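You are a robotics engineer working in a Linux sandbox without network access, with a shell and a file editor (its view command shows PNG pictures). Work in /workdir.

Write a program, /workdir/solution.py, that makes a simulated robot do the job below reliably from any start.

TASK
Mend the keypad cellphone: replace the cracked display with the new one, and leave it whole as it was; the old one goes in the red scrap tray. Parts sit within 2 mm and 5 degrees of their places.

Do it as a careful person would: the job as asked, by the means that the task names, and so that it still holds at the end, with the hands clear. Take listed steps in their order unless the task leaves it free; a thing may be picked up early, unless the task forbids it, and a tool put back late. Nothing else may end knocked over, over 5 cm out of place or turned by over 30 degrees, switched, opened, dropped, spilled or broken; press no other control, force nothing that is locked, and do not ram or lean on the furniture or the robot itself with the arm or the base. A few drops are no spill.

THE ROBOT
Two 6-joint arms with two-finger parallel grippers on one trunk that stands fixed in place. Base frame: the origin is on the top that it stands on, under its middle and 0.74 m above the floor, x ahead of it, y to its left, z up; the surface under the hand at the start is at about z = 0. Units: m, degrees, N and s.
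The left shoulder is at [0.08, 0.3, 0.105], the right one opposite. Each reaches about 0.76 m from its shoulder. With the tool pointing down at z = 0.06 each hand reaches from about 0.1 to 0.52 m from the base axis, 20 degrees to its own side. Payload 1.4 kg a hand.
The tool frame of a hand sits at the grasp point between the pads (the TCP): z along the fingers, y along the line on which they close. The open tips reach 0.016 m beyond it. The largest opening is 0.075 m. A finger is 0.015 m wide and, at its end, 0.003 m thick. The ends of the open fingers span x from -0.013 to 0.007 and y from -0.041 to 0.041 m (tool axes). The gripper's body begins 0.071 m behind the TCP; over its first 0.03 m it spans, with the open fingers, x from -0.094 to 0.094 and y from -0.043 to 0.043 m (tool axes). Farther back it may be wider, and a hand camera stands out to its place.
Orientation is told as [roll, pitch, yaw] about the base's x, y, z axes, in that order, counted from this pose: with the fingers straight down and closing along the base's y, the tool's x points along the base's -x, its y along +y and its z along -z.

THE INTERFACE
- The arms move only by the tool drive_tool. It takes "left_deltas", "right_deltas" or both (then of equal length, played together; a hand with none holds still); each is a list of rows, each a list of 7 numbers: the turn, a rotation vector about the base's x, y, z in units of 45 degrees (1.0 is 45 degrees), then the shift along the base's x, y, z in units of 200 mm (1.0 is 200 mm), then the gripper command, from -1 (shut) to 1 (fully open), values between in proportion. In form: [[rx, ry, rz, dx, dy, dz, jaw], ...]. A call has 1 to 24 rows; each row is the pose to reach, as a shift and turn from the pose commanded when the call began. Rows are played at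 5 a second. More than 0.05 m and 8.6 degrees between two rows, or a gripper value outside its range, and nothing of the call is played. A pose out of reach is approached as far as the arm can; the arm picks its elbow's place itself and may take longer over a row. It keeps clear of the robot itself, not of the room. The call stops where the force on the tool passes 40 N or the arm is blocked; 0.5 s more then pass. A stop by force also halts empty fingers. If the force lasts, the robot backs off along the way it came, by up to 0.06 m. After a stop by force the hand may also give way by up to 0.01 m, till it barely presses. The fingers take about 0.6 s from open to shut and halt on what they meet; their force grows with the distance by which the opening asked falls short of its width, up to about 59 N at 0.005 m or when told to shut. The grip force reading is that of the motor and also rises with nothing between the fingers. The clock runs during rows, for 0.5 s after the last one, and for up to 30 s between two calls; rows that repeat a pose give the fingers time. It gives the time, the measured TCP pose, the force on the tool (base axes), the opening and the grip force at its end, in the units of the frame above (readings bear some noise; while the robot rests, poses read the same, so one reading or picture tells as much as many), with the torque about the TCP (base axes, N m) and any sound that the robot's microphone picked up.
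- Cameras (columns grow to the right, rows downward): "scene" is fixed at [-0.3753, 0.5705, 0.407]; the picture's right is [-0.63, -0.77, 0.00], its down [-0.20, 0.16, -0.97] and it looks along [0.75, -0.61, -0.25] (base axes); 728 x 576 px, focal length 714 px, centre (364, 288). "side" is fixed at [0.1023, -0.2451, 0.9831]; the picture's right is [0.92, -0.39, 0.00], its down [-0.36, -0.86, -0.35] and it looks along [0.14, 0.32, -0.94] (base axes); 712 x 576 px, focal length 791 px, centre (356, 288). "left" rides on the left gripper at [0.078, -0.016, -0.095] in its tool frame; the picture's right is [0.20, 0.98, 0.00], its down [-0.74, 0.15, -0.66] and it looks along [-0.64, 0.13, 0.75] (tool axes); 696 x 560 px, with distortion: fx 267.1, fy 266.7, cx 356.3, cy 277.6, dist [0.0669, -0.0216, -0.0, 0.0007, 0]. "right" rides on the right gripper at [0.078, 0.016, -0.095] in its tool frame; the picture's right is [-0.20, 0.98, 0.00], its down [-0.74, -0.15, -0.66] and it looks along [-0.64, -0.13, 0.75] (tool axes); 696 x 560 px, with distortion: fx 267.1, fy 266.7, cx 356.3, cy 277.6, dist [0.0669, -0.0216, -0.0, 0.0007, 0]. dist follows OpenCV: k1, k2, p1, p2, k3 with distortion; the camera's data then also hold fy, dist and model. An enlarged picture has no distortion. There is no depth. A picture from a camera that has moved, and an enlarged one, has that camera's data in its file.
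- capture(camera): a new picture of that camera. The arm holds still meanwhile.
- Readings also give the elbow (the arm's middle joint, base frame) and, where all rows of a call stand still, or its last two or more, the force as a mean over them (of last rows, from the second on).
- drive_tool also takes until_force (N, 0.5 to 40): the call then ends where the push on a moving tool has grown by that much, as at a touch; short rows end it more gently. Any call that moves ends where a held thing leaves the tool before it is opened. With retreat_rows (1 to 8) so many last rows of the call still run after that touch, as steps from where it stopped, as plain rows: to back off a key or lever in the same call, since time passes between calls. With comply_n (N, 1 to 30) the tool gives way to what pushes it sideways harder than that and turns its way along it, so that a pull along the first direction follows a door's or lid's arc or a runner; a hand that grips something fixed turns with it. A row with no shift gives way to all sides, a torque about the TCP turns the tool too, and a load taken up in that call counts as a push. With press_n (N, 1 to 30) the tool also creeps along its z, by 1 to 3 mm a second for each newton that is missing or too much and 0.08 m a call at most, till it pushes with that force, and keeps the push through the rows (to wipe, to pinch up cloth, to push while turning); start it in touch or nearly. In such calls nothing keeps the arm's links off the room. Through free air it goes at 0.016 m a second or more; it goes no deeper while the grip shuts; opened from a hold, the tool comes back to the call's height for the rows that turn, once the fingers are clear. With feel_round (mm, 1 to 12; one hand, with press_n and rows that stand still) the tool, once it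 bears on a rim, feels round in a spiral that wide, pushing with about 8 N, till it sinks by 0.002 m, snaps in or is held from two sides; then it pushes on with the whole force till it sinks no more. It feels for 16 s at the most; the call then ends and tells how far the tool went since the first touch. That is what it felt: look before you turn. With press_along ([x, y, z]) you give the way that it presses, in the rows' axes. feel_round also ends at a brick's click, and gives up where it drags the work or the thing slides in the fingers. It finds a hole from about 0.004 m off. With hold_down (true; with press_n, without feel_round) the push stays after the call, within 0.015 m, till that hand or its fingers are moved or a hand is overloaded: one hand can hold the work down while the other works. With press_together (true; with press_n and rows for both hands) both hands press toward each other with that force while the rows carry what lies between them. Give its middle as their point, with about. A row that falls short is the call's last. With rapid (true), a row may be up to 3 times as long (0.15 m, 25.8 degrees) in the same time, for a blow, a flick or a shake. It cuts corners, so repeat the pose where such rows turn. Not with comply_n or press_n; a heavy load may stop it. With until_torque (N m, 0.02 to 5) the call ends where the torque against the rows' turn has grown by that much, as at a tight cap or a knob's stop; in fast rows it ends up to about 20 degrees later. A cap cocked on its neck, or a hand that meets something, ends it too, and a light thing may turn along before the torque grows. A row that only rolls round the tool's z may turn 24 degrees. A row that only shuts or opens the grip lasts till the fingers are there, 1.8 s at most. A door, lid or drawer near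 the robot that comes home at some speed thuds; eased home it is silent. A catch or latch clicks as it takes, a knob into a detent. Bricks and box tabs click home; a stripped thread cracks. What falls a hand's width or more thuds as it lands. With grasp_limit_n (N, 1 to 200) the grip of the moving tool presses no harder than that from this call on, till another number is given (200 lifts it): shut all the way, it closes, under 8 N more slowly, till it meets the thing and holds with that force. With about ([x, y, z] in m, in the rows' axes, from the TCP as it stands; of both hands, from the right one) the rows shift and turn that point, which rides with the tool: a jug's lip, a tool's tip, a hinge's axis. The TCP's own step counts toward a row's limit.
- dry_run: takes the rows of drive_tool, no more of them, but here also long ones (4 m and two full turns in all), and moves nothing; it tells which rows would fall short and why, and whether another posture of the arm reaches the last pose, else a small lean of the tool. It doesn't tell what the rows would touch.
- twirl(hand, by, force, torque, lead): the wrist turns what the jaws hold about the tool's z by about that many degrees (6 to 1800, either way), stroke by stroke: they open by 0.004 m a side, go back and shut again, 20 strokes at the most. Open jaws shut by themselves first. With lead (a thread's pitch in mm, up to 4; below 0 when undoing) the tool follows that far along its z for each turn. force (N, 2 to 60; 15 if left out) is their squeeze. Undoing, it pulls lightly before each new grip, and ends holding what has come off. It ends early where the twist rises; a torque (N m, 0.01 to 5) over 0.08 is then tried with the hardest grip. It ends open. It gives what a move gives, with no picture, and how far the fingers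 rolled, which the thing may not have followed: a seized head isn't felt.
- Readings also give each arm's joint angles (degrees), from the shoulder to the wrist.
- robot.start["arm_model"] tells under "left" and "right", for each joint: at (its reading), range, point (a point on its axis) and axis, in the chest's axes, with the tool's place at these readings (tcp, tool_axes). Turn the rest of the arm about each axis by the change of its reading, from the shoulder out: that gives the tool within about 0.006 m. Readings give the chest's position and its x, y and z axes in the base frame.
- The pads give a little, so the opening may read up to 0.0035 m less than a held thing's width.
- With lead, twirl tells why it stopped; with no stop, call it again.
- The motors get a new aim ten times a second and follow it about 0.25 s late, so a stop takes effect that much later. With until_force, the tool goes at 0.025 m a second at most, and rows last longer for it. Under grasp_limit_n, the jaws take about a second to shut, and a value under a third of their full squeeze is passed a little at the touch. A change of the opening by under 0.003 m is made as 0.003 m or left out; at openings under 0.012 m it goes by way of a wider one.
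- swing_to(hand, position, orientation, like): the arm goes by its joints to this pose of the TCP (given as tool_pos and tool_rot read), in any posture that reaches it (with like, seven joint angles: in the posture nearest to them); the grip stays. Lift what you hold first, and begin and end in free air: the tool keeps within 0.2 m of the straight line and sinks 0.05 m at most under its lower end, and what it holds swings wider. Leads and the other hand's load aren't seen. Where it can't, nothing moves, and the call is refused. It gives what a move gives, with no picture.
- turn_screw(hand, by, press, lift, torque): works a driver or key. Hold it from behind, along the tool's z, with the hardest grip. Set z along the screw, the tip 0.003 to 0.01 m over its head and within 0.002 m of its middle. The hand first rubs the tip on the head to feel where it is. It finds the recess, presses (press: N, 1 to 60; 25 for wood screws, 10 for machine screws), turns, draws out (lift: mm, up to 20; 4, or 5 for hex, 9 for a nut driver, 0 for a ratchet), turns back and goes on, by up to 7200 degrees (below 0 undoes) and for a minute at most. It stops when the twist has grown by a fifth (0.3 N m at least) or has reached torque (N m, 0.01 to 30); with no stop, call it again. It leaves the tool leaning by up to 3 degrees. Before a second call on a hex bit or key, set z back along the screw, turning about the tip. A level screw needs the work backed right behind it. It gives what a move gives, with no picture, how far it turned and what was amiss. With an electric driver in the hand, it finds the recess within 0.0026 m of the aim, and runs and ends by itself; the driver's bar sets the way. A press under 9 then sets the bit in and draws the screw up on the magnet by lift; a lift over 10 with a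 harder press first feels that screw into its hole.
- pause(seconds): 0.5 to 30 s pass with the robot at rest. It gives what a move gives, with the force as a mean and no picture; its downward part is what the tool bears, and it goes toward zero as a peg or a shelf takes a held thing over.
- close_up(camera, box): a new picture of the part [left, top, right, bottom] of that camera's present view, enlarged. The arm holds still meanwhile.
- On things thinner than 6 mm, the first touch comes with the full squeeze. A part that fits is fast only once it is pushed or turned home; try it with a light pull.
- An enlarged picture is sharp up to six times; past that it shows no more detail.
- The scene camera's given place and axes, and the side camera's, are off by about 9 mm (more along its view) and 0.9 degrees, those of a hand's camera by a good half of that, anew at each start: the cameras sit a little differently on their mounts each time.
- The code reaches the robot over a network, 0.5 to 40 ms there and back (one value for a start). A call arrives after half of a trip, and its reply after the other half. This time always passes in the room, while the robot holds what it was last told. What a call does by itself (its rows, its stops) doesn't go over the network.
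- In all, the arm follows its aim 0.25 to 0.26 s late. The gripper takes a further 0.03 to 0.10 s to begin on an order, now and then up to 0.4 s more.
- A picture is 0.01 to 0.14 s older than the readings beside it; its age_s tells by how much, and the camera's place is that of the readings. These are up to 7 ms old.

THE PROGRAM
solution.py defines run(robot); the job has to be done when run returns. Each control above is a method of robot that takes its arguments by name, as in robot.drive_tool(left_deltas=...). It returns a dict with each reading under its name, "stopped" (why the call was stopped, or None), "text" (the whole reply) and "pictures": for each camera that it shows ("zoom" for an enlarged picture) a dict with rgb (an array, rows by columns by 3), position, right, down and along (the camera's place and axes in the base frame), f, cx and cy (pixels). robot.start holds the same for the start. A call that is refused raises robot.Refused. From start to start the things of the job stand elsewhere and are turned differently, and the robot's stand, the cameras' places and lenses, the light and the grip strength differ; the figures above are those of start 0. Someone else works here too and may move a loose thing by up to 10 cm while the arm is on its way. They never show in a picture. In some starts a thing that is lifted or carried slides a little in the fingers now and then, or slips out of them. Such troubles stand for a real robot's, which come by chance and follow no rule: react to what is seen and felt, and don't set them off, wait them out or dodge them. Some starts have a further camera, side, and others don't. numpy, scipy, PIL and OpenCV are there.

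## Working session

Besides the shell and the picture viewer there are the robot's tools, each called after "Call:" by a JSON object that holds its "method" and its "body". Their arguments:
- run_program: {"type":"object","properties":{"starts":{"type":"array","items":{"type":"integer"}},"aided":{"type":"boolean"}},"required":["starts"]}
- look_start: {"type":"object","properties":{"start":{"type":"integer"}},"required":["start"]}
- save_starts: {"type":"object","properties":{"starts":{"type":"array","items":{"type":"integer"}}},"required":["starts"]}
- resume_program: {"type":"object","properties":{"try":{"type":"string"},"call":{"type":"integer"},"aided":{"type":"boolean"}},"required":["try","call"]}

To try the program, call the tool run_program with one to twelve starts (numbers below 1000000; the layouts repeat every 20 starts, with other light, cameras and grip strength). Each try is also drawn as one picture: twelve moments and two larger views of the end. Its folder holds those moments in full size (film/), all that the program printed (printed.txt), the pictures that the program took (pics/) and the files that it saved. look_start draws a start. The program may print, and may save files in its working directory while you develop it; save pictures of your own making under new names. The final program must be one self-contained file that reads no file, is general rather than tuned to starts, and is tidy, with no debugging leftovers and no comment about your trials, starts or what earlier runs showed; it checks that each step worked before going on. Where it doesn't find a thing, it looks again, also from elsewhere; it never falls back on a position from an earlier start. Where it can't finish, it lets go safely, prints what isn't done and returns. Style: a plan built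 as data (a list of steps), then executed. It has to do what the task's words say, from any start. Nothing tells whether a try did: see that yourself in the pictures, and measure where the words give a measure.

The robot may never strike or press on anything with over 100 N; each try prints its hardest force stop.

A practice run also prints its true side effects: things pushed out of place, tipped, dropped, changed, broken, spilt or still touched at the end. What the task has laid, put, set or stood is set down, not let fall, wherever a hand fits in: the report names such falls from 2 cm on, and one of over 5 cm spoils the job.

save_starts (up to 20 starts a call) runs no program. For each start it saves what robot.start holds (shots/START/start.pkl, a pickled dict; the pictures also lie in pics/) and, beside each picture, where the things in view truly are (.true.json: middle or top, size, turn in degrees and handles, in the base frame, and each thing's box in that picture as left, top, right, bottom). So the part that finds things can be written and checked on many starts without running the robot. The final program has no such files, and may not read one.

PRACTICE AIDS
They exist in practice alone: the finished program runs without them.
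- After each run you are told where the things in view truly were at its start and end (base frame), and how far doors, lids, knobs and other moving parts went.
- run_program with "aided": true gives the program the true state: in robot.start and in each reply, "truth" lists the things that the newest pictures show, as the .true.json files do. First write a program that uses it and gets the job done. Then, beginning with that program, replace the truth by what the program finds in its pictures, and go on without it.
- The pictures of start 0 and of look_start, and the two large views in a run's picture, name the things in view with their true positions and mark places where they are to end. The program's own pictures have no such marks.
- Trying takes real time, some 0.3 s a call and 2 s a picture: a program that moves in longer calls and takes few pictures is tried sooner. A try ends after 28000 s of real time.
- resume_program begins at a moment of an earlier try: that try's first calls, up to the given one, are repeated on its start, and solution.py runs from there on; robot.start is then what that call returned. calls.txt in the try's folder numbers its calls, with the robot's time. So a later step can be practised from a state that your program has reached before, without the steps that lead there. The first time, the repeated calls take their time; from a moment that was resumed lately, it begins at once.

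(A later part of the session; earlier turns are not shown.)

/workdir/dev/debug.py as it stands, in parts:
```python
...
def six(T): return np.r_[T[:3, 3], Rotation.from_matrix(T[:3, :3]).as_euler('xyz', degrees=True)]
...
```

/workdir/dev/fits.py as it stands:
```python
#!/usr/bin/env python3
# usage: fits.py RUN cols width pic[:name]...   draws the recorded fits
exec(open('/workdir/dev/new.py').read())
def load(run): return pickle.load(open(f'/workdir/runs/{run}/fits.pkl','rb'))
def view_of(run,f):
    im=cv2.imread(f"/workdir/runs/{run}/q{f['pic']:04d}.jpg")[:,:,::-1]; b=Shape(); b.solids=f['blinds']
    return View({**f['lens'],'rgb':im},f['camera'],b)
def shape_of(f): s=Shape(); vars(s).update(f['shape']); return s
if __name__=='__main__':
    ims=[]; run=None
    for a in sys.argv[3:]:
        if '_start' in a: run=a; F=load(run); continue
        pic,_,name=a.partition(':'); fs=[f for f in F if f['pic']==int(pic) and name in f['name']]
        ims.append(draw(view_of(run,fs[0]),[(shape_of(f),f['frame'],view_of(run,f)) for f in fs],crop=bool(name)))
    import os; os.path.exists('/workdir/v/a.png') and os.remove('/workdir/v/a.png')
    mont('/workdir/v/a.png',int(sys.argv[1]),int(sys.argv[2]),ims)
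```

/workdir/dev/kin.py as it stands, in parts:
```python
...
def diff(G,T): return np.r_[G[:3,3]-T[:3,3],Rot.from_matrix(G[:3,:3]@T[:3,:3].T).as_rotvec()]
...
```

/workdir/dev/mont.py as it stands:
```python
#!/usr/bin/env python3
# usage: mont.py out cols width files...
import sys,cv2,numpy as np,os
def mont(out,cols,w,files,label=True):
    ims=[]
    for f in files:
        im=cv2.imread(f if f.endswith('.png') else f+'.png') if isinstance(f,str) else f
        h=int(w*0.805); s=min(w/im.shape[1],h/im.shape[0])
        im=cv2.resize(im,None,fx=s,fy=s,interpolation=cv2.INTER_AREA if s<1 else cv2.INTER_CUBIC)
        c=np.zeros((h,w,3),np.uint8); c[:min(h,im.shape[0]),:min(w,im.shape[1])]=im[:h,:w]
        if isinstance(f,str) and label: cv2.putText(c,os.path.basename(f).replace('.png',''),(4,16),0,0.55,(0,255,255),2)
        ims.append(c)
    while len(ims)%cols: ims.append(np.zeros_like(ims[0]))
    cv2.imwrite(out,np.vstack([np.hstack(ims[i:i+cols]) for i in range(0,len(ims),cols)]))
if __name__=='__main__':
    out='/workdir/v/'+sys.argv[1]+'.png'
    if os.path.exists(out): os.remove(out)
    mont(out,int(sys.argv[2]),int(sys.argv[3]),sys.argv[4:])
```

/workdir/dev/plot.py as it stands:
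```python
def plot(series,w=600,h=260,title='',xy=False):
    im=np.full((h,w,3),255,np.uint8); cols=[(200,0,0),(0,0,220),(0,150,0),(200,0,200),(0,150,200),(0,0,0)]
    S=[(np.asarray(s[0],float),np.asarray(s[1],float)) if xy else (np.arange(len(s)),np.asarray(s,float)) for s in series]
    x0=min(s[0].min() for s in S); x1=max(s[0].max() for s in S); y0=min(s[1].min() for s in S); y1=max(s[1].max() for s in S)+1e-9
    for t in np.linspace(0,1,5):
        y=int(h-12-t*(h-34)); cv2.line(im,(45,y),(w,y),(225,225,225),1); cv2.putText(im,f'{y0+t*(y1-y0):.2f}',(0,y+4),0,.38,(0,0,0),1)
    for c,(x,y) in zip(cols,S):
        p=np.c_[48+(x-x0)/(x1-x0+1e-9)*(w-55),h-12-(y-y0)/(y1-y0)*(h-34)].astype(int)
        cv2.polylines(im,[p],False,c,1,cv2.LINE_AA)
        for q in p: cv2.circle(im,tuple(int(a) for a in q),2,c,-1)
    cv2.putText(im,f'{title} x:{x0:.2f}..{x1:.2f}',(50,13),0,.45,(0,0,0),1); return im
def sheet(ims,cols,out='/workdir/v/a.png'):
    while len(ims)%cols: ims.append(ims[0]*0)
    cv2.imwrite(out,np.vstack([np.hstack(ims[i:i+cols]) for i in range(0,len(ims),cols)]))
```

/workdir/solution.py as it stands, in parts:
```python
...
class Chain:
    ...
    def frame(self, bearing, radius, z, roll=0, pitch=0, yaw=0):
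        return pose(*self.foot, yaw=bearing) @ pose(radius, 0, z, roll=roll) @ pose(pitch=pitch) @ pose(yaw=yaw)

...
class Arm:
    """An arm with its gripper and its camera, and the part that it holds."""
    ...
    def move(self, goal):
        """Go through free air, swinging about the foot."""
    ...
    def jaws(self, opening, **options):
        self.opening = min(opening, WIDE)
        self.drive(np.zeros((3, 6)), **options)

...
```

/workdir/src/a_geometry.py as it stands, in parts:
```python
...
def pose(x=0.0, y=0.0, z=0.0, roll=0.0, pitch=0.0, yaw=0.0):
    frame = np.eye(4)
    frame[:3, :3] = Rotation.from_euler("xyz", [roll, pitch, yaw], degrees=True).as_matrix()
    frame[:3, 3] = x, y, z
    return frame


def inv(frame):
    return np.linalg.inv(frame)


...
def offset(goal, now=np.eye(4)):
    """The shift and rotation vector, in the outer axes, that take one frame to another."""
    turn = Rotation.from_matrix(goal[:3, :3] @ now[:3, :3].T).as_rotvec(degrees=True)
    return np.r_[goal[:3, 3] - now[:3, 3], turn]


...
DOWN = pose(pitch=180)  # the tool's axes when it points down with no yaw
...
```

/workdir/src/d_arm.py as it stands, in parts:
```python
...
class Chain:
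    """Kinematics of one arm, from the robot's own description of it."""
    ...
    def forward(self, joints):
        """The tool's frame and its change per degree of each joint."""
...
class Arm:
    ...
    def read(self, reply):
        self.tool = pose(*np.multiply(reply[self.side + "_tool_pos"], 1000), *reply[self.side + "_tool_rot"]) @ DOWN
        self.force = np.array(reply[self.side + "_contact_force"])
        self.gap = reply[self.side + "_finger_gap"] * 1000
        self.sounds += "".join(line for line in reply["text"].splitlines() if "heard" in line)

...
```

```bash
cd /workdir; for s in 0 11 13; do echo "#### $s"; grep -h 'MISS\|SEATED\|== put_in\|heard\|!!\|press_n' runs/013_start$s/log.txt | sed -n '/put_in/,$p' | cut -c1-170 | sed 's/l [0-9]*x.*SEAT/SEAT/'; done
```

```text
#### 0
 198 == put_in new display t=270.4
 220 !! Lost('the new display slipped from the fingers')
 228 == put_in new display t=306.2
 264 MISS [0.16 0.97 5.52 0.28 -0.10 0.09] [0.3 0.4 0.9]
 266 MISS [-0.44 0.50 4.86 0.30 0.14 0.09] [0.7 0.6 1.5]
 268 MISS [-0.21 0.39 3.35 0.19 0.12 0.06] [-2.7  2.4 -1. ]
 270 MISS [-0.38 0.16 1.73 -0.11 0.37 -0.03] [-1.2  0.7  1.7]
 272 MISS [-0.04 -0.01 -0.22 -0.03 -0.59 -0.04] [ 3.3 -3.3  5.4]
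 275 SEATED new display [-0.09 -0.04 -0.25 0.55 -0.64 -0.07]
 275 == put_in board t=350.9
 306 MISS [-0.56 1.43 7.21 -0.15 -0.35 -0.40] [0.1 0.2 1.7]
 308 MISS [1.26 0.77 4.60 -0.29 0.32 -0.14] [-0.6  0.8  0.7]
 310 MISS [-0.18 -0.86 2.51 1.84 0.31 -0.06] [ 3.7 -1.7 -0.1]
 312 MISS [-0.88 3.34 2.96 -0.52 -0.36 0.40] [-3.   2.8  0.8]
 314 MISS [0.52 3.12 2.52 0.10 0.10 0.17] [ 2.8 -1.9  8.2]
 317 SEATED board [0.58 3.13 1.48 3.78 -0.11 0.10]
 317 == put_in chassis t=401.2
 338 MISS [-0.96 -0.64 6.62 -0.21 0.18 -0.40] [-3.   1.4  4.3]
 340 MISS [-0.97 -0.54 6.75 -0.34 0.08 -0.38] [ 1.2 -1.4  9.1]
 341    SEAT [-2.78 -1.55 3.22 -0.24 0.38 -0.29] F [-3.3, -2.0, 25.3] gap 45.9  
 342 MISS [-2.21 -0.79 2.22 0.06 -1.73 -0.21] [-3.3 -2.  25.3]
 345 SEATED chassis [-1.81 -2.55 5.07 -0.62 0.47 -1.85]
 345 == put_in battery t=432.6
 366 MISS [0.23 0.56 6.77 -0.65 1.48 -0.03] [0.  0.2 1.7]
 368 MISS [-0.14 -0.45 5.34 0.27 -0.05 0.21] [ 2.6 -3.   0.5]
 370 MISS [-0.39 0.16 4.07 0.15 -0.17 0.19] [ 0.7 -1.5  0.5]
 372 MISS [-0.19 0.61 3.28 0.01 -0.38 -0.26] [-0.2 -0.2  1.2]
 374 MISS [-0.08 0.74 1.51 0.20 -0.48 -0.07] [ 0.5 -0.6  4.7]
 376 MISS [-0.00 0.79 0.82 0.40 0.49 -0.06] [-1.6 -0.7  8.8]
 379 SEATED battery [-0.08 0.60 0.83 0.77 0.70 -0.44]
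 379 == put_in back cover t=468.7
 406 MISS [1.05 -0.48 10.05 0.06 -0.62 -0.25] [0.3 0.  1.8]
 408 MISS [1.00 -0.43 7.00 -0.10 -0.58 -0.28] [0.6 0.5 1.8]
 410 MISS [1.24 1.97 6.40 0.06 -0.04 -0.20] [-2.   2.3  0.4]
 412 MISS [0.46 0.37 5.13 -0.07 0.07 -0.35] [ 3.7 -1.7  0.8]
 414 MISS [-0.04 -0.26 6.21 -0.18 0.20 -0.35] [ 1.8 -1.2 -0.6]
 416 MISS [-0.16 -0.64 6.29 -0.21 0.21 0.21] [ 0.9 -1.8  0.1]
 418 MISS [-0.55 -1.09 4.41 -0.12 1.24 0.42] [ 1.5 -0.9  1.9]
 420 MISS [-1.37 -0.85 3.05 0.52 -1.65 0.25] [ 1.4 -1.5  5.3]
 422 MISS [-0.27 -0.53 3.39 -0.31 0.32 0.43] [-2.6  2.3  6.8]
 424 MISS [-1.79 -0.12 2.60 0.28 -2.76 -0.13] [-1.1  0.  12. ]
 425    SEAT [-4.15 -1.84 -0.95 0.38 -2.26 -0.05] F [-0.6, -2.2, 25.6] gap 47.0  ['heard: snap']
 426 !! Lost('the phone is not where it was')
 447 == put_in back cover t=560.2
 454 MISS [0.46 -0.44 9.67 0.05 -0.47 0.51] [ 1.1 -1.1  1.6]
 456 MISS [-0.66 0.69 8.37 0.34 0.08 0.16] [-0.4 -0.1  1.8]
 458 MISS [-0.61 1.04 7.71 0.43 -0.01 -0.02] [-1.3  0.6  1.3]
 460 MISS [-0.43 1.22 6.86 0.28 0.16 -0.02] [-2.2  1.4  0.9]
 462 MISS [0.22 2.48 7.30 -0.48 -0.16 -0.27] [-2.6  1.2 -0.8]
 464 MISS [-1.11 -1.23 5.34 0.11 0.04 -0.51] [ 3.2 -2.8 -0.3]
 466 MISS [0.76 0.19 7.91 0.42 0.14 -0.56] [-2.   1.8 -1.6]
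 468 MISS [1.03 0.14 8.60 0.20 0.17 -0.21] [-3.9  3.1 -1.7]
 470 MISS [-0.19 -0.57 7.91 -0.10 0.35 -0.02] [-0.3  0.6  0.7]
 472 MISS [-0.58 -0.33 7.27 -0.33 0.51 0.35] [-0.5 -0.7  2. ]
 474 MISS [-2.50 -1.02 3.50 0.04 -0.50 0.26] [0.  0.8 2. ]
 476 MISS [-2.33 -0.85 3.84 -0.35 -0.20 0.31] [-2.8  2.6  4.1]
 478 MISS [-2.42 -0.26 1.99 -0.03 -2.46 -0.05] [-3.   3.7  5.9]
 480 MISS [-2.56 -0.28 2.71 -1.48 -2.46 -0.24] [-3.   4.3  7.2]
 482 MISS [-2.52 -0.42 2.26 -1.08 -2.54 -0.51] [-1.4  2.2 11. ]
 483    SEAT [-5.64 -0.95 -0.11 -0.77 -1.84 -0.26] F [0.9, -3.8, 26.4] gap 47.0  
 484 !! Lost('the phone is not where it was')
 505 == put_in back cover t=635.3
 512 MISS [-0.20 -0.20 8.24 -1.02 0.04 0.03] [ 2.8 -3.1  0.3]
 514 MISS [-0.33 -0.05 5.89 -0.70 0.64 -0.38] [ 2.5 -3.1  0.3]
 516 MISS [-0.56 -0.59 4.33 -0.36 -0.01 -0.69] [ 3.9 -3.4  2.8]
 518 MISS [-0.56 -0.58 4.33 -0.29 -0.00 -0.58] [-2.7  1.8  2.7]
 520 MISS [-0.56 -0.62 4.02 -0.25 0.08 -0.36] [-0.2  1.1  6.8]
 522 MISS [-0.24 -0.01 1.59 0.49 0.52 -0.07] [-2.8  1.1  6.1]
 524 MISS [-0.29 0.05 1.47 -0.01 0.56 0.06] [-3.3 -1.5  9.9]
 525    SEAT [-2.30 -1.47 -1.13 -0.31 0.84 0.02] F [-0.9, -9.3, 23.9] gap 47.0  
 526 MISS [-0.34 0.12 2.21 -0.41 0.10 0.32] [-0.9 -9.3 23.9]
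 529 SEATED back cover [0.14 0.31 0.17 -2.43 -0.28 -0.03]
#### 11
 211 == put_in new display t=249.0
 257 !! Lost('the new display slipped from the fingers')
 259 == put_in new display t=316.2
 279 MISS [-0.25 1.74 4.88 -0.43 0.12 0.06] [ 0.7 -0.7  1.1]
 281 MISS [-1.64 0.87 1.78 -0.17 0.97 0.03] [ 3.  -4.   1.1]
 283 MISS [-1.49 0.22 2.21 0.53 0.48 0.00] [ 4.6 -5.6 -0.1]
 285 MISS [1.08 1.11 4.64 0.70 -0.03 0.03] [ 3.2 -2.5  0. ]
 287 MISS [1.39 0.34 5.43 0.45 -0.21 -0.19] [-1.   1.5 -1.5]
 289 MISS [-0.50 -1.12 3.47 -0.38 -0.05 -0.10] [ 3.9 -4.4  1.1]
 291 MISS [0.69 0.98 6.94 0.03 -0.37 -0.02] [-4.3  4.4 -0.3]
 293 MISS [-2.45 -1.66 3.14 -0.68 0.28 -0.01] [ 0.4 -0.9  1.1]
 295 MISS [1.72 1.66 6.20 0.21 -0.70 0.02] [-4.9  5.6 -1.5]
 297 MISS [-0.14 -0.50 3.62 0.14 0.25 -0.16] [-1.7  2.5 -0.8]
 299 MISS [-0.20 -0.44 2.93 0.02 0.28 -0.21] [-1.3  2.4 -0.4]
 301 MISS [0.13 -0.07 1.00 0.07 0.27 -0.16] [-3.6  4.   0. ]
 303 MISS [0.18 -0.05 -0.25 0.31 -0.55 -0.30] [ 4.5 -5.   9.1]
 306 SEATED new display [-0.41 -0.29 0.55 0.19 0.07 -0.32]
 306 == put_in board t=363.0
 339 MISS [-0.75 -1.46 7.48 -0.51 0.67 0.43] [ 4.8 -4.6 -0.8]
 341 MISS [1.00 -0.75 5.21 0.43 -0.43 0.22] [ 3.  -3.8 -0.5]
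 343 MISS [2.48 0.33 6.52 0.27 -0.99 0.24] [-2.7  1.5 -1.6]
 345 MISS [1.86 0.00 6.97 0.04 -0.40 -0.06] [-3.5  3.6 -0.9]
 347 MISS [1.10 -0.72 5.47 0.05 -0.20 -0.10] [-3.9  4.  -1.1]
 349 MISS [0.47 -0.23 5.60 -0.03 -0.21 -0.24] [-0.9  0.3 -0.1]
 351 MISS [-0.41 0.12 4.85 -0.38 0.09 -0.09] [ 0.1 -0.3  1.5]
 353 MISS [-2.97 -1.75 3.81 -0.45 0.72 0.26] [ 4.3 -4.3  6.4]
 355 MISS [-3.75 -1.75 4.32 1.28 0.95 0.00] [-2.6  3.   3.2]
 357 MISS [-3.09 0.14 2.98 0.08 -0.63 -0.09] [-4.7  4.7  3. ]
 359 MISS [-0.70 0.71 2.50 -0.98 -0.18 -0.04] [-3.4  4.3  6.7]
 361 MISS [-0.48 0.65 0.73 1.44 -0.08 -0.14] [ 2.3 -2.9 11. ]
 364 SEATED board [-1.75 0.16 1.48 6.33 0.53 0.06]
 364 == put_in chassis t=415.4
 385 MISS [0.76 0.76 8.98 -0.08 -0.28 -0.16] [-0.2 -0.3  0.4]
 387 MISS [0.37 0.43 5.26 -0.10 -0.12 -0.15] [ 0.3 -0.5  1.6]
 389 MISS [-0.75 -0.26 1.79 0.11 0.13 -0.33] [ 3.  -3.7  5.2]
 391 MISS [-0.77 -0.09 1.81 0.11 0.13 -0.30] [ 1.  -1.   6.5]
 393 MISS [-0.80 0.02 1.43 0.38 0.38 -0.25] [ 1.1 -4.1 10. ]
 394    SEAT [-1.96 -1.44 -3.43 0.68 0.28 -0.15] F [0.7, -2.3, 26.8] gap 46.3  ['heard: snap']
 395 !! Lost('the phone is not where it was')
 396    SEAT [1.48 -1.12 23.38 -0.23 0.76 -0.05] F [-0.9, 1.0, -2.0] gap 46.3  ['heard: pop']
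 399 == put_in chassis t=454.1
 405 MISS [0.47 0.29 5.62 -0.39 -0.01 0.30] [-0.4  0.3  0.9]
 407 MISS [-0.15 -0.50 3.73 -0.65 0.42 0.54] [ 3.  -4.4  4.3]
 409 MISS [-0.67 -0.43 2.25 -0.12 -0.16 0.23] [ 2.3 -2.1 -2.4]
 411 MISS [-0.52 -0.54 1.95 0.18 -0.08 0.14] [ 3.2 -3.4  1.2]
 413 MISS [-0.72 -0.52 1.59 0.54 0.22 -0.09] [ 4.  -4.5  4.9]
 415 MISS [-0.46 0.08 1.74 0.33 0.25 0.01] [-2.7  2.6  2.3]
 417 MISS [-0.61 0.21 1.56 0.35 0.35 0.01] [ 1.6 -3.9 11.4]
 418    SEAT [-2.14 -1.38 -3.50 0.54 0.16 -0.20] F [1.0, -2.1, 25.4] gap 46.3  ['heard: snap']
 419 !! Lost('the phone is not where it was')
 420    SEAT [3.12 -1.21 21.74 -0.40 0.45 -0.19] F [0.7, -0.9, -3.2] gap 46.3  ['heard: pop']
 423 == put_in chassis t=481.5
 429 MISS [1.62 1.00 8.34 -0.27 -0.96 0.34] [-4.   5.2 -1.1]
 431 MISS [-1.25 -1.20 4.22 -0.29 -0.20 0.26] [ 2.1 -1.5 -0.1]
 433 MISS [1.31 1.37 6.88 0.25 -0.17 0.30] [-4.3  5.6 -1.2]
 435 MISS [1.20 0.19 5.41 0.26 0.09 -0.01] [-4.1  4.7 -0.8]
 437 MISS [-0.99 -0.76 4.22 0.21 -0.09 -0.14] [ 1.2 -3.2  1.3]
 439 MISS [-0.57 -0.37 6.62 0.22 -0.12 -0.13] [-3.5  3.6 -0.9]
 441 !! Lost('the phone is not where it was')
 444 == put_in chassis t=503.5
 450 MISS [-2.76 -1.72 5.25 -0.27 -0.71 0.35] [ 2.6 -3.8 -0.1]
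 452 MISS [4.42 2.42 9.37 0.23 -1.24 0.23] [-3.6  5.1 -0.8]
 454 MISS [0.23 0.50 6.04 -0.15 0.04 0.24] [-3.2  4.5 -0.9]
 456 MISS [-0.73 -0.42 1.80 0.31 0.10 -0.25] [ 3.9 -4.4  2.3]
 458 MISS [-0.47 -0.17 1.69 0.39 0.33 -0.33] [-3.4  5.  -0.2]
 460 MISS [-0.54 -0.07 1.58 0.34 0.32 -0.31] [ 2.6 -3.   7.7]
 462 MISS [-0.76 -0.06 1.53 0.27 0.30 -0.34] [ 2.8 -3.4 11.5]
 463    SEAT [-2.09 -1.29 -3.32 0.37 0.10 -0.35] F [0.4, -2.9, 25.8] gap 46.3  ['heard: snap']
 464 !! Lost('the phone is not where it was')
 465    SEAT [0.92 -2.20 23.62 -0.95 0.47 -0.16] F [1.2, -0.8, -1.2] gap 46.3  ['heard: pop']
#### 13
 202 == put_in new display t=270.1
 224 MISS [-0.28 1.46 6.35 0.12 0.50 0.25] [ 1.4 -0.5  1.4]
 226 MISS [-0.96 -0.08 3.39 0.25 0.59 0.21] [ 1.8 -2.1 -0.1]
 228 MISS [0.02 0.87 3.69 0.51 0.25 -0.09] [ 1.6 -3.1  0. ]
 230 MISS [1.56 1.14 4.84 0.59 0.10 -0.30] [-2.4  1.7 -1.9]
 232 MISS [1.91 0.80 4.21 -0.08 -0.49 0.08] [-0.2 -0.8 -1.2]
 234 MISS [0.60 -0.16 3.30 -0.28 -0.39 0.14] [ 0.9 -2.2  0.2]
 236 MISS [-0.73 -1.13 4.12 -0.48 -0.41 -0.01] [-0.4  0.7 -1.8]
 238 MISS [-0.76 0.10 5.38 0.16 -0.08 -0.18] [-1.9  3.2 -0.4]
 240 MISS [0.01 0.72 5.17 0.13 0.26 -0.20] [-1.5  3.3 -0.5]
 242 MISS [-0.41 -0.84 3.50 -0.18 0.25 -0.48] [ 1.8 -0.8  0.1]
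 244 MISS [-0.22 -0.66 3.64 -0.08 0.23 -0.49] [-0.7  2.  -1.1]
 246 MISS [-0.53 -0.63 3.83 -0.00 0.27 0.05] [ 0.5 -2.2  0.6]
 248 MISS [-0.18 -0.28 4.11 0.23 0.21 0.16] [-0.9  0.  -1.5]
 250 MISS [-0.50 1.09 3.47 0.22 0.11 0.37] [ 1.8 -1.8  0.7]
 252 MISS [-0.42 0.56 2.22 -0.02 0.07 0.42] [ 1.3 -2.4  0.4]
 254 MISS [-0.40 0.29 1.00 0.02 -0.14 0.35] [ 2.1 -2.3  1. ]
 256 MISS [0.01 0.40 0.49 0.01 -0.07 0.38] [-0.8  1.4  4.2]
 258 MISS [0.14 0.45 0.61 0.24 0.10 -0.20] [ 2.2 -0.3 10.3]
 261 SEATED new display [0.25 0.48 -0.39 0.42 -0.64 -0.30]
 261 == put_in board t=329.9
 262 !! Trouble('the left arm was stopped: stopped in row 2 (left hand): the force on the tool passed its limit at 54 N (the readings are from after the stop); the comman
 264 == put_in board t=333.7
 286 MISS [-0.13 0.67 6.29 -0.23 -0.81 -0.06] [-0.2  0.   1.1]
 288 MISS [0.93 0.47 3.70 -0.48 -0.71 -0.20] [ 0.3 -0.5  0.2]
 290 MISS [1.73 0.45 4.44 0.09 -0.15 -0.48] [-0.2  0.2 -1.2]
 292 MISS [0.63 -0.39 5.90 0.09 0.08 0.06] [-1.4  1.3 -2. ]
 294 MISS [0.54 -0.45 6.01 0.03 0.10 0.11] [ 2.  -2.5 -0.4]
 296 MISS [-0.85 0.01 5.46 0.24 0.27 0.38] [ 1.6 -3.2  0.7]
 298 MISS [-1.13 0.43 5.49 0.12 0.24 0.24] [ 0.2 -1.  -2.1]
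 300 MISS [-0.40 0.47 6.04 -0.16 0.13 0.14] [-0.8  0.4 -0.5]
 302 MISS [0.84 -0.34 5.98 -0.08 0.70 0.11] [ 1.9 -2.9 -0.1]
 304 MISS [-0.17 -1.38 5.78 0.08 0.68 -0.23] [ 1.1 -2.4 -0.8]
 306 MISS [0.09 -0.06 5.52 -0.52 -0.33 -0.41] [ 1.  -2.6  1.2]
 308 MISS [0.31 0.14 3.41 -0.11 -0.44 -0.33] [ 1.5 -1.9  0.6]
 310 MISS [0.05 0.15 1.75 0.06 -0.56 -0.01] [ 1.8 -1.   0.7]
 312 MISS [-0.55 -0.09 2.43 0.66 -0.38 0.23] [-1.2  2.3  5.5]
 314 MISS [-0.19 -0.02 2.04 0.28 0.30 0.09] [-1.5  0.6 10.7]
 317 SEATED board [-0.59 0.30 1.03 2.32 0.86 0.18]
 317 == put_in chassis t=392.5
 338 MISS [0.14 0.59 7.07 -0.29 -0.72 0.25] [-0.9  0.8  1. ]
 340 MISS [0.98 -0.57 5.74 0.03 -0.29 -0.46] [-0.4  0.7  1.3]
 342 MISS [0.50 -0.23 5.07 0.05 -0.09 -0.44] [-1.2  1.1  0.5]
 344 MISS [0.70 0.10 5.26 0.02 0.03 -0.44] [-1.2  2.4 -0.4]
 346 MISS [0.20 0.70 5.13 0.19 -0.11 0.06] [-0.3  0.5 -1.2]
 348 MISS [-0.02 0.56 4.97 0.15 -0.10 0.05] [ 1.1 -2.5  0. ]
 350 MISS [0.26 0.73 4.14 0.10 0.05 0.28] [-1.5  0.8  0.4]
 352 MISS [-0.85 -0.15 2.55 -0.15 -0.00 0.24] [ 0.   0.6 -0.5]
 354 MISS [-0.86 0.03 1.70 0.22 -0.03 0.18] [-2.   1.3  5. ]
 356 MISS [-0.85 0.19 1.40 0.54 0.20 0.07] [-0.9 -0.4  8.5]
 357    SEAT [-2.57 -1.22 -2.05 0.64 0.70 0.08] F [-0.5, -1.8, 25.1] gap 46.1  ['heard: snap', 'stops so far: 1, the 
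 358 MISS [-2.13 0.01 0.58 0.83 -0.18 -0.01] [-0.5 -1.8 25.1]
 361 SEATED chassis [-0.98 0.28 2.77 1.24 -1.81 0.39]
 361 == put_in battery t=436.5
 382 MISS [0.26 0.60 7.76 -0.50 -0.13 -0.27] [0. 0. 2.]
 384 MISS [-0.26 -1.30 4.73 -1.07 0.52 -1.12] [1.  0.1 0.1]
 386 MISS [-0.16 -0.51 7.16 0.36 -0.19 0.77] [ 1.  -1.3 -0.7]
 388 MISS [-0.33 -0.19 7.28 0.57 -0.10 0.72] [ 1.5  0.4 -1. ]
 390 MISS [0.40 0.90 6.53 0.64 -0.04 0.05] [-2.1  2.9 -1.6]
 392 MISS [0.78 0.98 5.11 0.28 0.04 -0.11] [-3.3  3.6 -0.6]
 394 MISS [-0.06 -0.21 3.82 -0.08 0.35 -0.19] [ 1.4 -2.2  0. ]
 396 MISS [0.06 0.03 1.40 -0.04 0.01 -0.20] [ 1.2 -2.6  0.1]
 398 MISS [0.12 0.15 0.32 0.29 -0.22 0.04] [ 1.6 -3.4  5.7]
 400 MISS [0.08 0.17 0.30 0.39 -0.15 0.08] [-0.7 -2.4 10.4]
 403 SEATED battery [-0.01 0.11 0.42 0.76 0.00 -0.15]
 403 == put_in back cover t=474.5
 428 MISS [1.42 0.56 8.32 0.19 -0.52 -0.22] [0.4 1.  1.7]
 430 MISS [0.51 0.32 6.02 -0.14 -0.03 -0.21] [-0.9  1.3 -0.1]
 432 MISS [0.56 0.38 6.09 -0.06 -0.11 -0.24] [ 1.2 -1.7 -0.6]
 434 MISS [0.61 0.40 6.22 -0.13 -0.05 -0.26] [-0.5  0.5 -1.3]
 436 MISS [-0.04 0.16 7.71 0.15 0.01 0.18] [ 1.5 -0.7 -2.7]
 438 MISS [-0.07 0.21 7.93 0.00 -0.10 0.20] [ 1.7 -1.3  0.8]
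 440 MISS [-2.78 -1.73 5.93 -0.34 -0.32 0.16] [ 0.4 -1.5  0.9]
 442 MISS [0.46 0.20 5.39 -0.33 0.30 0.11] [-1.6  2.6 -1.2]
 444 MISS [0.75 -0.10 3.03 -0.09 0.37 -0.12] [ 1.  -0.6  1.2]
 446 MISS [1.46 0.09 0.33 0.29 -0.28 -0.22] [ 2.2 -3.4  4.2]
 448 !! Lost('the phone is not where it was')
 453 == put_in back cover t=533.1
 455 !! Trouble("a place is out of the arm's reach")
 455 == put_in back cover t=536.6
 455 !! Trouble("a place is out of the arm's reach")
 455 == put_in back cover t=536.6
 455 !! Trouble("a place is out of the arm's reach")
```

```bash
cd /workdir; cat > dev/servo.py <<'E'
exec(open('/workdir/dev/fits.py').read().split("if __name__")[0])
import re
run,a,b=sys.argv[1],int(sys.argv[2]),int(sys.argv[3])
F=[f for f in load(run) if a<=f['pic']<=b]
cmd={}
for l in open(f'/workdir/runs/{run}/log.txt'):
    m=re.match(r'\s*(\d+)\s+l \d+x\[([^\]]*)\]',l)
    if m: cmd[int(m[1])]=np.array(m[2].split(),float)
P=[f for f in F if f['name']=='phone']; H={f['pic']:f for f in F if f['name']!='phone'}
def s(v): return ' '.join(f'{x:5.2f}' for x in v)
for f,g in zip(P,P[1:]):
    R=f['frame'][:3,:3].T; rot=lambda v:np.r_[R@v[:3],R@v[3:]]
    c=sum(cmd.get(k,np.zeros(6)) for k in range(f['pic'],g['pic']))
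    h=six(inv(g['tools'][0]@DOWN)@H[g['pic']]['frame']) if g['pic'] in H else []
    print(g['pic'],'cmd',s(rot(c)),'|read',s(rot(offset(g['tools'][0],f['tools'][0]))),'|vis',s(offset(inv(g['frame'])@g['tools'][0],inv(f['frame'])@f['tools'][0])),f"{g['share']:.2f}",'|hold',s(h))
E
python3 dev/servo.py 013_start11 277 303;python3 dev/servo.py 013_start11 427 462; python3 dev/servo.py 013_start0 404 424
```

```text
279 cmd  1.81  1.77 -10.17  0.44 -0.16 -0.07 |read  1.70  3.95 -9.54  0.40 -0.49 -0.13 |vis  1.74  3.61 -9.87  0.24 -0.39 -0.02 0.87 |hold -0.74  0.12 -16.80 -0.88 -0.51 -0.27
281 cmd  0.21 -1.87 -0.58  0.43 -0.12 -0.06 |read -0.31 -1.89 -2.58  0.10  0.31 -0.19 |vis -1.29 -0.93 -3.17  0.06  0.35 -0.10 0.87 |hold -0.74  0.17 -16.73 -0.67 -0.01 -0.20
283 cmd  1.35 -0.92  2.54  0.16 -0.98 -0.03 |read  0.32 -1.02  0.55  0.40 -0.49 -0.23 |vis -0.05 -0.84  0.58  0.48 -0.38 -0.11 0.88 |hold -0.65  0.21 -16.88 -0.46 -0.12 -0.12
285 cmd  1.36 -0.06  2.10 -0.52 -0.48 -0.00 |read  1.91  0.84  2.01  0.00 -0.70  0.07 |vis  2.56  0.87  2.19  0.12 -0.72 -0.01 0.87 |hold -0.85  0.20 -16.63 -0.40  0.09 -0.10
287 cmd -1.07 -0.91 -0.34 -0.70  0.02 -0.03 |read -0.19  0.26  0.82 -0.30 -0.00 -0.00 |vis  0.15 -0.71  0.95 -0.22 -0.05 -0.17 0.88 |hold -0.70  0.20 -16.79 -0.44 -0.05 -0.15
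289 cmd -1.33 -0.21 -1.14 -0.45  0.22  0.20 |read -2.31 -1.42 -2.04 -0.50  0.09  0.20 |vis -1.83 -1.23 -1.94 -0.65  0.20  0.15 0.88 |hold -0.69  0.16 -16.81 -0.61 -0.09 -0.21
291 cmd  0.51  1.01  0.83  0.38  0.05  0.10 |read  1.22  1.87  3.07  0.30 -0.20  0.09 |vis  1.18  1.98  3.29  0.36 -0.46  0.08 0.88 |hold -0.82  0.17 -16.63 -0.57  0.05 -0.20
293 cmd -0.58 -0.97 -2.64 -0.02  0.37  0.02 |read -2.21 -2.56 -3.50 -0.50  0.50 -0.08 |vis -2.99 -2.46 -3.70 -0.61  0.73  0.02 0.88 |hold -0.76  0.17 -16.72 -0.67 -0.04 -0.22
295 cmd  2.37  1.46  1.15  0.68 -0.28  0.02 |read  4.51  2.22  2.74  0.60 -0.59 -0.23 |vis  3.71  3.09  3.38  0.69 -0.78 -0.02 0.87 |hold -0.52  0.20 -17.04 -0.46 -0.23 -0.17
297 cmd -1.52 -1.59 -1.91 -0.22  0.70 -0.02 |read -1.59 -2.21 -2.39 -0.00  0.81 -0.26 |vis -1.42 -2.15 -2.92 -0.07  0.76 -0.23 0.87 |hold -0.74  0.20 -16.71 -0.47 -0.05 -0.12
299 cmd  0.06  0.54 -2.50 -0.14 -0.25  0.16 |read -0.62  0.85 -1.36 -0.10 -0.01  0.20 |vis -0.03  0.08 -0.66 -0.05  0.02 -0.01 0.88 |hold -0.77  0.20 -16.75 -0.54 -0.03 -0.16
301 cmd  0.11  0.44 -2.49 -0.02 -0.29  0.21 |read  0.28  0.29 -1.99 -0.00 -0.10 -0.00 |vis  0.33  0.36 -1.95  0.02 -0.02  0.01 0.88 |hold -0.77  0.20 -16.73 -0.51 -0.02 -0.12
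303 cmd -0.22  0.09 -2.50 -0.07 -0.27  0.16 |read -0.72  0.75 -1.26  0.10 -0.21  0.19 |vis -0.14  0.00 -1.16  0.17 -0.19  0.00 0.87 |hold -0.64  0.16 -16.81 -0.43 -0.65 -0.26
429 cmd  2.99  2.90 -8.76  0.54  0.79  0.07 |read  5.34  2.77 -7.09  0.40 -0.20 -0.01 |vis  4.42  4.00 -6.26  0.29 -0.21  0.39 0.85 |hold  0.04  0.04 -17.32  0.67 -0.61 -0.24
431 cmd -1.33 -1.08 -2.65  0.27  0.96 -0.33 |read -2.64 -2.07 -3.45 -0.01  0.90 -0.06 |vis -2.67 -2.22 -4.07 -0.05  0.79 -0.07 0.78 |hold  0.09  0.08 -17.37  0.71 -0.63 -0.25
433 cmd  1.31  1.12  1.48  0.28  0.20 -0.26 |read  2.10  2.35  1.77  0.60 -0.19 -0.11 |vis  2.60  2.41  2.61  0.56  0.01  0.01 0.81 |hold  0.06  0.07 -17.32  0.69 -0.61 -0.23
435 cmd -1.26 -1.29 -1.18 -0.25  0.17 -0.30 |read -0.01 -1.15 -1.15 -0.11  0.51 -0.18 |vis -0.04 -1.17 -1.43  0.04  0.30 -0.28 0.74 |hold  0.08  0.06 -17.36  0.66 -0.65 -0.25
437 cmd -1.22 -0.12  0.29 -0.26 -0.09  0.01 |read -2.32  0.40 -0.64 -0.30  0.09  0.21 |vis -2.27 -0.94 -1.15 -0.10 -0.14 -0.11 0.64 |hold  0.12  0.07 -17.40  0.71 -0.70 -0.29
439 cmd  1.01  0.82  1.48 -0.21  0.09  0.15 |read  0.53  0.10  2.10  0.10 -0.10 -0.01 |vis  0.47  0.41  2.33  0.08 -0.09 -0.01 0.58 |hold  0.05  0.03 -17.33  0.64 -0.64 -0.27
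441 cmd  0.60  0.43 -0.92 -0.23  0.12  0.13 |read  0.89  1.22 -0.15 -0.10  0.09  0.11 |vis  0.87  0.90  0.26  0.05 -0.41 -0.14 0.55 |hold  0.06  0.07 -17.31  0.70 -0.60 -0.21
444 cmd -96.51 -108.14 77.41  3.41  0.31 -14.24 |read -94.82 -110.03 74.90  2.71  0.39 -13.80 |vis -94.73 -110.10 84.91  2.50  2.07 -12.51 0.79 |hold 
446 cmd 96.08 107.20 -45.69 -2.78 -1.55 12.74 |read 94.74 108.80 -42.35 -1.87 -1.15 11.70 |vis 100.96 108.26 -51.80 -2.26 -0.58 10.33 0.74 |hold  0.11  0.08 -17.33  0.72 -0.66 -0.26
448 cmd -6.55  1.35 -24.29 -0.46 -0.90  2.47 |read -8.28  0.84 -27.16 -0.99 -0.30  2.61 |vis -8.61  0.10 -26.04 -1.20 -0.91  3.08 0.76 |hold  0.15  0.08 -17.41  0.75 -0.65 -0.23
450 cmd  2.01  1.26 -8.17  0.72  0.01 -0.62 |read  0.43 -0.24 -8.44  0.09 -0.09 -0.20 |vis -0.91 -0.39 -8.64  0.43 -0.70 -0.25 0.81 |hold  0.10  0.09 -17.38  0.78 -0.65 -0.25
452 cmd  2.97  1.65  0.44  0.27  0.71 -0.35 |read  6.84  3.12  3.00  0.79 -0.48 -0.42 |vis  7.06  3.98  3.99  0.68 -0.62 -0.17 0.91 |hold  0.03  0.05 -17.26  0.59 -0.55 -0.19
454 cmd -4.05 -2.36 -3.67 -0.23  1.24 -0.23 |read -4.14 -2.10 -3.32 -0.41  1.20 -0.05 |vis -3.85 -1.81 -3.22 -0.45  1.40  0.07 0.77 |hold  0.12  0.07 -17.37  0.66 -0.67 -0.26
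456 cmd -0.24 -0.55 -2.50  0.16 -0.04 -0.24 |read -0.77 -0.56 -3.31  0.19  0.31 -0.19 |vis -0.94 -1.04 -4.26  0.44  0.06 -0.48 0.77 |hold  0.11  0.06 -17.34  0.69 -0.66 -0.27
458 cmd  0.70  0.52 -2.50 -0.31 -0.11  0.25 |read -0.02  0.74 -0.76  0.00  0.20  0.01 |vis  0.34  0.19 -0.12  0.11  0.23 -0.08 0.80 |hold  0.10  0.08 -17.34  0.65 -0.67 -0.27
460 cmd  0.36  0.29 -2.50 -0.39 -0.33  0.33 |read -0.62  0.82 -0.55  0.00 -0.11  0.19 |vis -0.06  0.15 -0.12 -0.03 -0.02  0.02 0.77 |hold  0.08  0.04 -17.33  0.63 -0.66 -0.27
462 cmd  0.45  0.18 -2.50 -0.34 -0.32  0.30 |read -0.11 -0.08 -0.50  0.00  0.10  0.01 |vis -0.23 -0.01 -0.06  0.08  0.06 -0.01 0.80 |hold  0.12  0.05 -17.32  0.49 -0.74 -0.30
406 cmd  0.25  1.95 -9.97  0.41  0.18  0.02 |read  0.54  2.05 -7.76  0.50 -0.30  0.01 |vis  1.17  1.49 -7.52  0.50 -0.44 -0.20 0.73 |hold  3.29  0.20 -18.46  0.64 -0.21  0.17
408 cmd -0.85  0.49 -2.51 -0.06  0.62  0.25 |read  0.10 -0.26 -3.20 -0.00  0.10 -0.10 |vis -0.02  0.07 -3.08 -0.04 -0.00 -0.02 0.73 |hold  3.27  0.21 -18.43  0.52 -0.18  0.16
410 cmd -0.81  0.38  0.54  0.10  0.59  0.28 |read  0.79  1.39 -0.65  0.00  0.50 -0.11 |vis  0.43  2.39 -0.72  0.06  0.47 -0.02 0.76 |hold  3.23  0.19 -18.27  0.63 -0.10  0.26
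412 cmd -1.23 -1.96  1.10 -0.06  0.03  0.20 |read -0.71 -1.61 -0.35 -0.10  0.20 -0.10 |vis -0.70 -1.60 -1.14 -0.09  0.27 -0.11 0.72 |hold  3.23  0.23 -18.40  0.59 -0.26  0.21
414 cmd -0.48 -0.41  2.37  0.07 -0.07  0.36 |read -1.16 -0.27  1.34  0.00  0.00  0.10 |vis -0.52 -0.60  1.12 -0.10  0.09  0.03 0.74 |hold  3.29  0.22 -18.43  0.58 -0.22  0.19
416 cmd -0.03  0.19 -2.51  0.18 -0.20  0.36 |read  0.09 -0.41 -0.39  0.02  0.01  0.60 |vis -0.07 -0.41  0.05 -0.02  0.03  0.57 0.76 |hold  3.24  0.23 -18.41  0.57 -0.24  0.18
418 cmd  0.09  0.59 -2.60  0.20 -0.22 -0.21 |read -0.76 -0.03 -1.78  0.30  0.00 -0.00 |vis -0.11 -0.53 -1.85  0.18  1.02  0.17 0.61 |hold  3.28  0.25 -18.37  0.47 -0.23  0.22
420 cmd  0.15  1.07 -2.57  0.12 -1.24 -0.42 |read -0.99  0.56 -1.77  0.41 -1.00  0.12 |vis -1.45  0.06 -1.46  0.58 -2.16 -0.19 0.86 |hold  3.22  0.25 -18.39  0.53 -0.96  0.22
422 cmd  1.91  1.03 -2.41 -0.52  1.65 -0.25 |read  1.60 -0.01 -0.05 -0.90  1.10 -0.22 |vis  1.79  0.58  0.48 -0.89  2.20  0.17 0.58 |hold  3.25  0.27 -18.41  0.59 -1.20  0.23
424 cmd  0.17  0.45 -2.52  0.31 -0.32 -0.43 |read -0.67  0.47 -1.38  0.19  0.40 -0.21 |vis -1.80  0.34 -0.92  0.40 -0.97 -0.45 0.83 |hold  3.21  0.22 -18.33  0.78 -3.30  0.10
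```

```bash
cd /workdir; cat > /tmp/id.py <<'E'
import pickle
def run(robot):
    arm=Arm(robot,'left'); arm.move(arm.chain.frame(0,270,130)@DOWN); rng=np.random.default_rng(1); out=[]
    for r in (410,280):
        arm.move(arm.chain.frame(-45,r,75,yaw=-45)@DOWN); arm.jaws(50)
        for mode in ('three','ramp','one','dither','updown','tiny'):
            c=np.zeros(6); T0=arm.tool
            for k in range(36):
                d=np.r_[rng.normal(0,1.2,3),rng.normal(0,.25,3)]-0.3*c
                if mode=='tiny': d=d*.25
                if mode in('three','tiny'): rows=[d*.6,d,d]
                if mode=='ramp': rows=[d*min(1,i/8) for i in range(1,11)]
                if mode=='one': rows=[d]
                if mode=='dither': rows=[d+np.array([.7,0,.7,0,0,0])*a for a in (3,-3,2,-2,1,-1,.5,0,0)]
                if mode=='updown': rows=[d+np.array([0,0,1,0,0,0])*a for a in (4,6,5,4,3,2,1,0,0)]
                rep=robot.drive_tool(left_deltas=[[*map(float,m[3:]/45),*map(float,m[:3]/200),1/3] for m in rows]); arm.read(rep); c=c+d
                out.append(dict(r=r,mode=mode,d=d,c=c,T=arm.tool,T0=T0,F=arm.force,tq=rep['left_torque'],q=rep['left_joint angles'],t=rep['t']))
    pickle.dump((out,vars(arm.chain)),open('id.pkl','wb'))
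E
cat src/[a-d]_*.py /tmp/id.py > solution.py
```

```text
(no output)
```

Call:
{"method": "run_program", "body": {"starts": [11,13], "aided": true}}

```text
start 11: the program ran to its end; ended at 754 s after 437 calls; force stops 0; side effects: none; picture: runs/014_start11/film.png
truly, at the start (base frame, m): new display middle [0.285, -0.15, 0.014], turned -76.0 degrees; grey chassis middle [0.355, 0.01, 0.031], turned -90.0 degrees; red back cover middle [0.355, 0.01, 0.035], turned -90.0 degrees; scrap top [0.415, -0.22, 0.004], turned -90.0 degrees; red scrap tray middle [0.415, -0.22, 0.013], turned -90.0 degrees; ribbed parts rest middle [0.35, 0.235, 0.006], turned -90.0 degrees; spare part rest middle [0.285, -0.15, 0.006], turned -76.0 degrees; leaflet middle [0.606, 0.131, 0.133], turned -98.0 degrees
truly, at the end (base frame, m): new display middle [0.285, -0.15, 0.014], turned -76.0 degrees; grey chassis middle [0.355, 0.01, 0.031], turned -90.0 degrees; red back cover middle [0.355, 0.01, 0.035], turned -90.0 degrees; scrap top [0.415, -0.22, 0.004], turned -90.0 degrees; red scrap tray middle [0.415, -0.22, 0.013], turned -90.0 degrees; ribbed parts rest middle [0.35, 0.235, 0.006], turned -90.0 degrees; spare part rest middle [0.285, -0.15, 0.006], turned -76.0 degrees; leaflet middle [0.606, 0.131, 0.133], turned -98.0 degrees

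start 13: the program ran to its end; ended at 745 s after 437 calls; force stops 0; side effects: none; picture: runs/014_start13/film.png
truly, at the start (base frame, m): new display middle [0.136, 0.044, 0.014], turned -101.0 degrees; grey chassis middle [0.255, 0.11, 0.031], turned -90.0 degrees; red back cover middle [0.255, 0.11, 0.035], turned -90.0 degrees; scrap top [0.315, -0.12, 0.004], turned -90.0 degrees; leaflet middle [0.545, 0.2, 0.133], turned -92.0 degrees; ribbed parts rest middle [0.25, 0.335, 0.006], turned -90.0 degrees; red scrap tray middle [0.315, -0.12, 0.013], turned -90.0 degrees; spare part rest middle [0.136, 0.044, 0.006], turned -101.0 degrees
truly, at the end (base frame, m): new display middle [0.136, 0.044, 0.014], turned -101.0 degrees; grey chassis middle [0.255, 0.11, 0.031], turned -90.0 degrees; red back cover middle [0.255, 0.11, 0.035], turned -90.0 degrees; scrap top [0.315, -0.12, 0.004], turned -90.0 degrees; spare part rest middle [0.136, 0.044, 0.006], turned -101.0 degrees; red scrap tray middle [0.315, -0.12, 0.013], turned -90.0 degrees; ribbed parts rest middle [0.25, 0.335, 0.006], turned -90.0 degrees; leaflet middle [0.545, 0.2, 0.133], turned -92.0 degrees
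```

```bash
cd /workdir; cat > dev/id.py <<'E'
exec(open('/workdir/dev/new.py').read())
def ik(C,goal,q):
    for _ in range(6):
        F,J=C.forward(q); q=q+np.linalg.solve(J,offset(goal,F))
    return q
ims=[]
for run in sys.argv[1:]:
    out,cv=pickle.load(open(f'runs/{run}/id.pkl','rb')); C=Chain.__new__(Chain); vars(C).update(cv)
    for r in sorted({o['r'] for o in out}):
        for mode in dict.fromkeys(o['mode'] for o in out):
            O=[o for o in out if o['r']==r and o['mode']==mode]; R=pose(yaw=45)[:3,:3]
            E=np.array([offset(o['T'],o['T0'])-o['c'] for o in O]); E=np.c_[E[:,:3]@R.T,E[:,3:]@R.T]
            q=np.array([np.delete(o['q'],2) for o in O]); Q=np.array([ik(C,o['T'],qq) for o,qq in zip(O,q)]); J=C.forward(Q[0])[1]
            Qc=np.array([np.linalg.solve(J,o['c']) for o in O]); e=Q-Qc; e-=e.mean(0); dq=np.diff(Qc,axis=0)
            print(run[-2:],r,f'{mode:7s}','err sd',E.std(0),'joint sd',e.std(0),'corr w sign',np.array([np.corrcoef(e[1:,j],np.sign(dq[:,j]))[0,1] for j in range(6)]))
            if r==410 and run.endswith('11') and mode in('three','ramp','tiny'):
                ims+=[plot([Qc[:,j]-Qc[:,j].mean(),Q[:,j]-Q[:,j].mean()],w=620,h=200,title=f'{mode} j{j+1}') for j in range(4)]
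sheet([ims[i] for i in (0,4,8,1,5,9,2,6,10,3,7,11)],3)
E
python3 dev/id.py 014_start11 014_start13
```

```text
11 280 three   err sd [0.84 0.75 0.81 0.25 0.34 0.32] joint sd [0.12 0.25 0.24 0.32 0.25 0.37] corr w sign [-0.37 -0.8  -0.62 -0.74 -0.37 -0.61]
11 280 ramp    err sd [0.79 0.91 0.48 0.2  0.31 0.31] joint sd [0.12 0.25 0.24 0.28 0.19 0.36] corr w sign [-0.47 -0.54 -0.56 -0.54 -0.31 -0.62]
11 280 one     err sd [0.88 0.76 0.78 0.18 0.23 0.32] joint sd [0.16 0.24 0.23 0.2  0.18 0.39] corr w sign [-0.34 -0.64 -0.45 -0.64 -0.53 -0.46]
11 280 dither  err sd [0.88 0.88 0.5  0.28 0.25 0.32] joint sd [0.08 0.17 0.17 0.19 0.27 0.33] corr w sign [-0.05 -0.58 -0.12 -0.65 -0.45 -0.49]
11 280 updown  err sd [0.57 0.75 0.61 0.22 0.12 0.25] joint sd [0.1  0.1  0.17 0.16 0.22 0.25] corr w sign [-0.24 -0.67 -0.13 -0.08 -0.33 -0.4 ]
11 280 tiny    err sd [0.52 0.48 0.58 0.1  0.14 0.1 ] joint sd [0.07 0.08 0.15 0.23 0.1  0.12] corr w sign [-0.55 -0.33 -0.24 -0.2  -0.38 -0.5 ]
11 410 three   err sd [0.91 0.83 1.33 0.21 0.33 0.34] joint sd [0.07 0.25 0.31 0.3  0.21 0.35] corr w sign [-0.41 -0.67 -0.37 -0.58 -0.52 -0.29]
11 410 ramp    err sd [0.87 0.62 1.16 0.25 0.33 0.22] joint sd [0.07 0.25 0.36 0.32 0.26 0.22] corr w sign [-0.31 -0.6  -0.33 -0.65 -0.46 -0.34]
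11 410 one     err sd [1.3  0.81 1.3  0.24 0.5  0.4 ] joint sd [0.07 0.34 0.37 0.45 0.25 0.41] corr w sign [-0.32 -0.47 -0.43 -0.61 -0.35 -0.36]
11 410 dither  err sd [0.86 0.85 1.08 0.21 0.24 0.33] joint sd [0.06 0.18 0.3  0.19 0.22 0.34] corr w sign [-0.28 -0.53 -0.04 -0.55 -0.61 -0.54]
11 410 updown  err sd [0.48 0.55 1.3  0.23 0.19 0.34] joint sd [0.07 0.21 0.31 0.22 0.23 0.34] corr w sign [-0.28 -0.66 -0.07 -0.13 -0.42 -0.69]
11 410 tiny    err sd [1.06 0.46 0.96 0.07 0.18 0.18] joint sd [0.06 0.2  0.31 0.17 0.07 0.21] corr w sign [-0.25 -0.23 -0.18 -0.18 -0.35 -0.08]
13 280 three   err sd [1.06 0.6  0.62 0.23 0.32 0.31] joint sd [0.1  0.24 0.22 0.32 0.23 0.35] corr w sign [-0.44 -0.73 -0.63 -0.65 -0.36 -0.65]
13 280 ramp    err sd [0.9  0.61 0.47 0.17 0.35 0.37] joint sd [0.1  0.19 0.16 0.31 0.17 0.35] corr w sign [-0.22 -0.58 -0.48 -0.46 -0.43 -0.6 ]
13 280 one     err sd [0.86 0.48 0.62 0.19 0.27 0.3 ] joint sd [0.1  0.21 0.21 0.28 0.18 0.33] corr w sign [-0.43 -0.54 -0.52 -0.53 -0.49 -0.57]
13 280 dither  err sd [1.   0.72 0.54 0.18 0.28 0.28] joint sd [0.1  0.13 0.15 0.23 0.18 0.28] corr w sign [-0.17 -0.57  0.02 -0.56 -0.57 -0.55]
13 280 updown  err sd [0.33 0.68 0.44 0.2  0.13 0.26] joint sd [0.11 0.11 0.13 0.14 0.2  0.24] corr w sign [-0.31 -0.49 -0.17 -0.22 -0.45 -0.49]
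13 280 tiny    err sd [0.83 0.52 0.78 0.13 0.21 0.17] joint sd [0.12 0.11 0.16 0.33 0.14 0.12] corr w sign [-0.32 -0.35 -0.24 -0.14 -0.37 -0.37]
13 410 three   err sd [1.19 0.62 1.26 0.2  0.48 0.29] joint sd [0.08 0.3  0.31 0.38 0.2  0.32] corr w sign [-0.4  -0.54 -0.46 -0.5  -0.56 -0.29]
13 410 ramp    err sd [1.04 0.79 1.1  0.26 0.41 0.2 ] joint sd [0.08 0.25 0.31 0.37 0.26 0.22] corr w sign [-0.67 -0.64 -0.4  -0.56 -0.48 -0.43]
13 410 one     err sd [1.55 0.58 1.23 0.22 0.54 0.35] joint sd [0.09 0.31 0.32 0.44 0.22 0.34] corr w sign [-0.32 -0.45 -0.42 -0.56 -0.37 -0.49]
13 410 dither  err sd [1.07 0.55 1.05 0.21 0.32 0.29] joint sd [0.06 0.16 0.25 0.2  0.21 0.27] corr w sign [-0.01 -0.47  0.27 -0.43 -0.47 -0.52]
13 410 updown  err sd [0.36 0.61 1.37 0.22 0.2  0.3 ] joint sd [0.07 0.26 0.31 0.23 0.22 0.31] corr w sign [-0.24 -0.63 -0.12 -0.13 -0.41 -0.69]
13 410 tiny    err sd [0.88 0.33 0.78 0.06 0.23 0.19] joint sd [0.04 0.13 0.2  0.18 0.06 0.18] corr w sign [ 0.21 -0.35 -0.46 -0.36 -0.03 -0.13]
```

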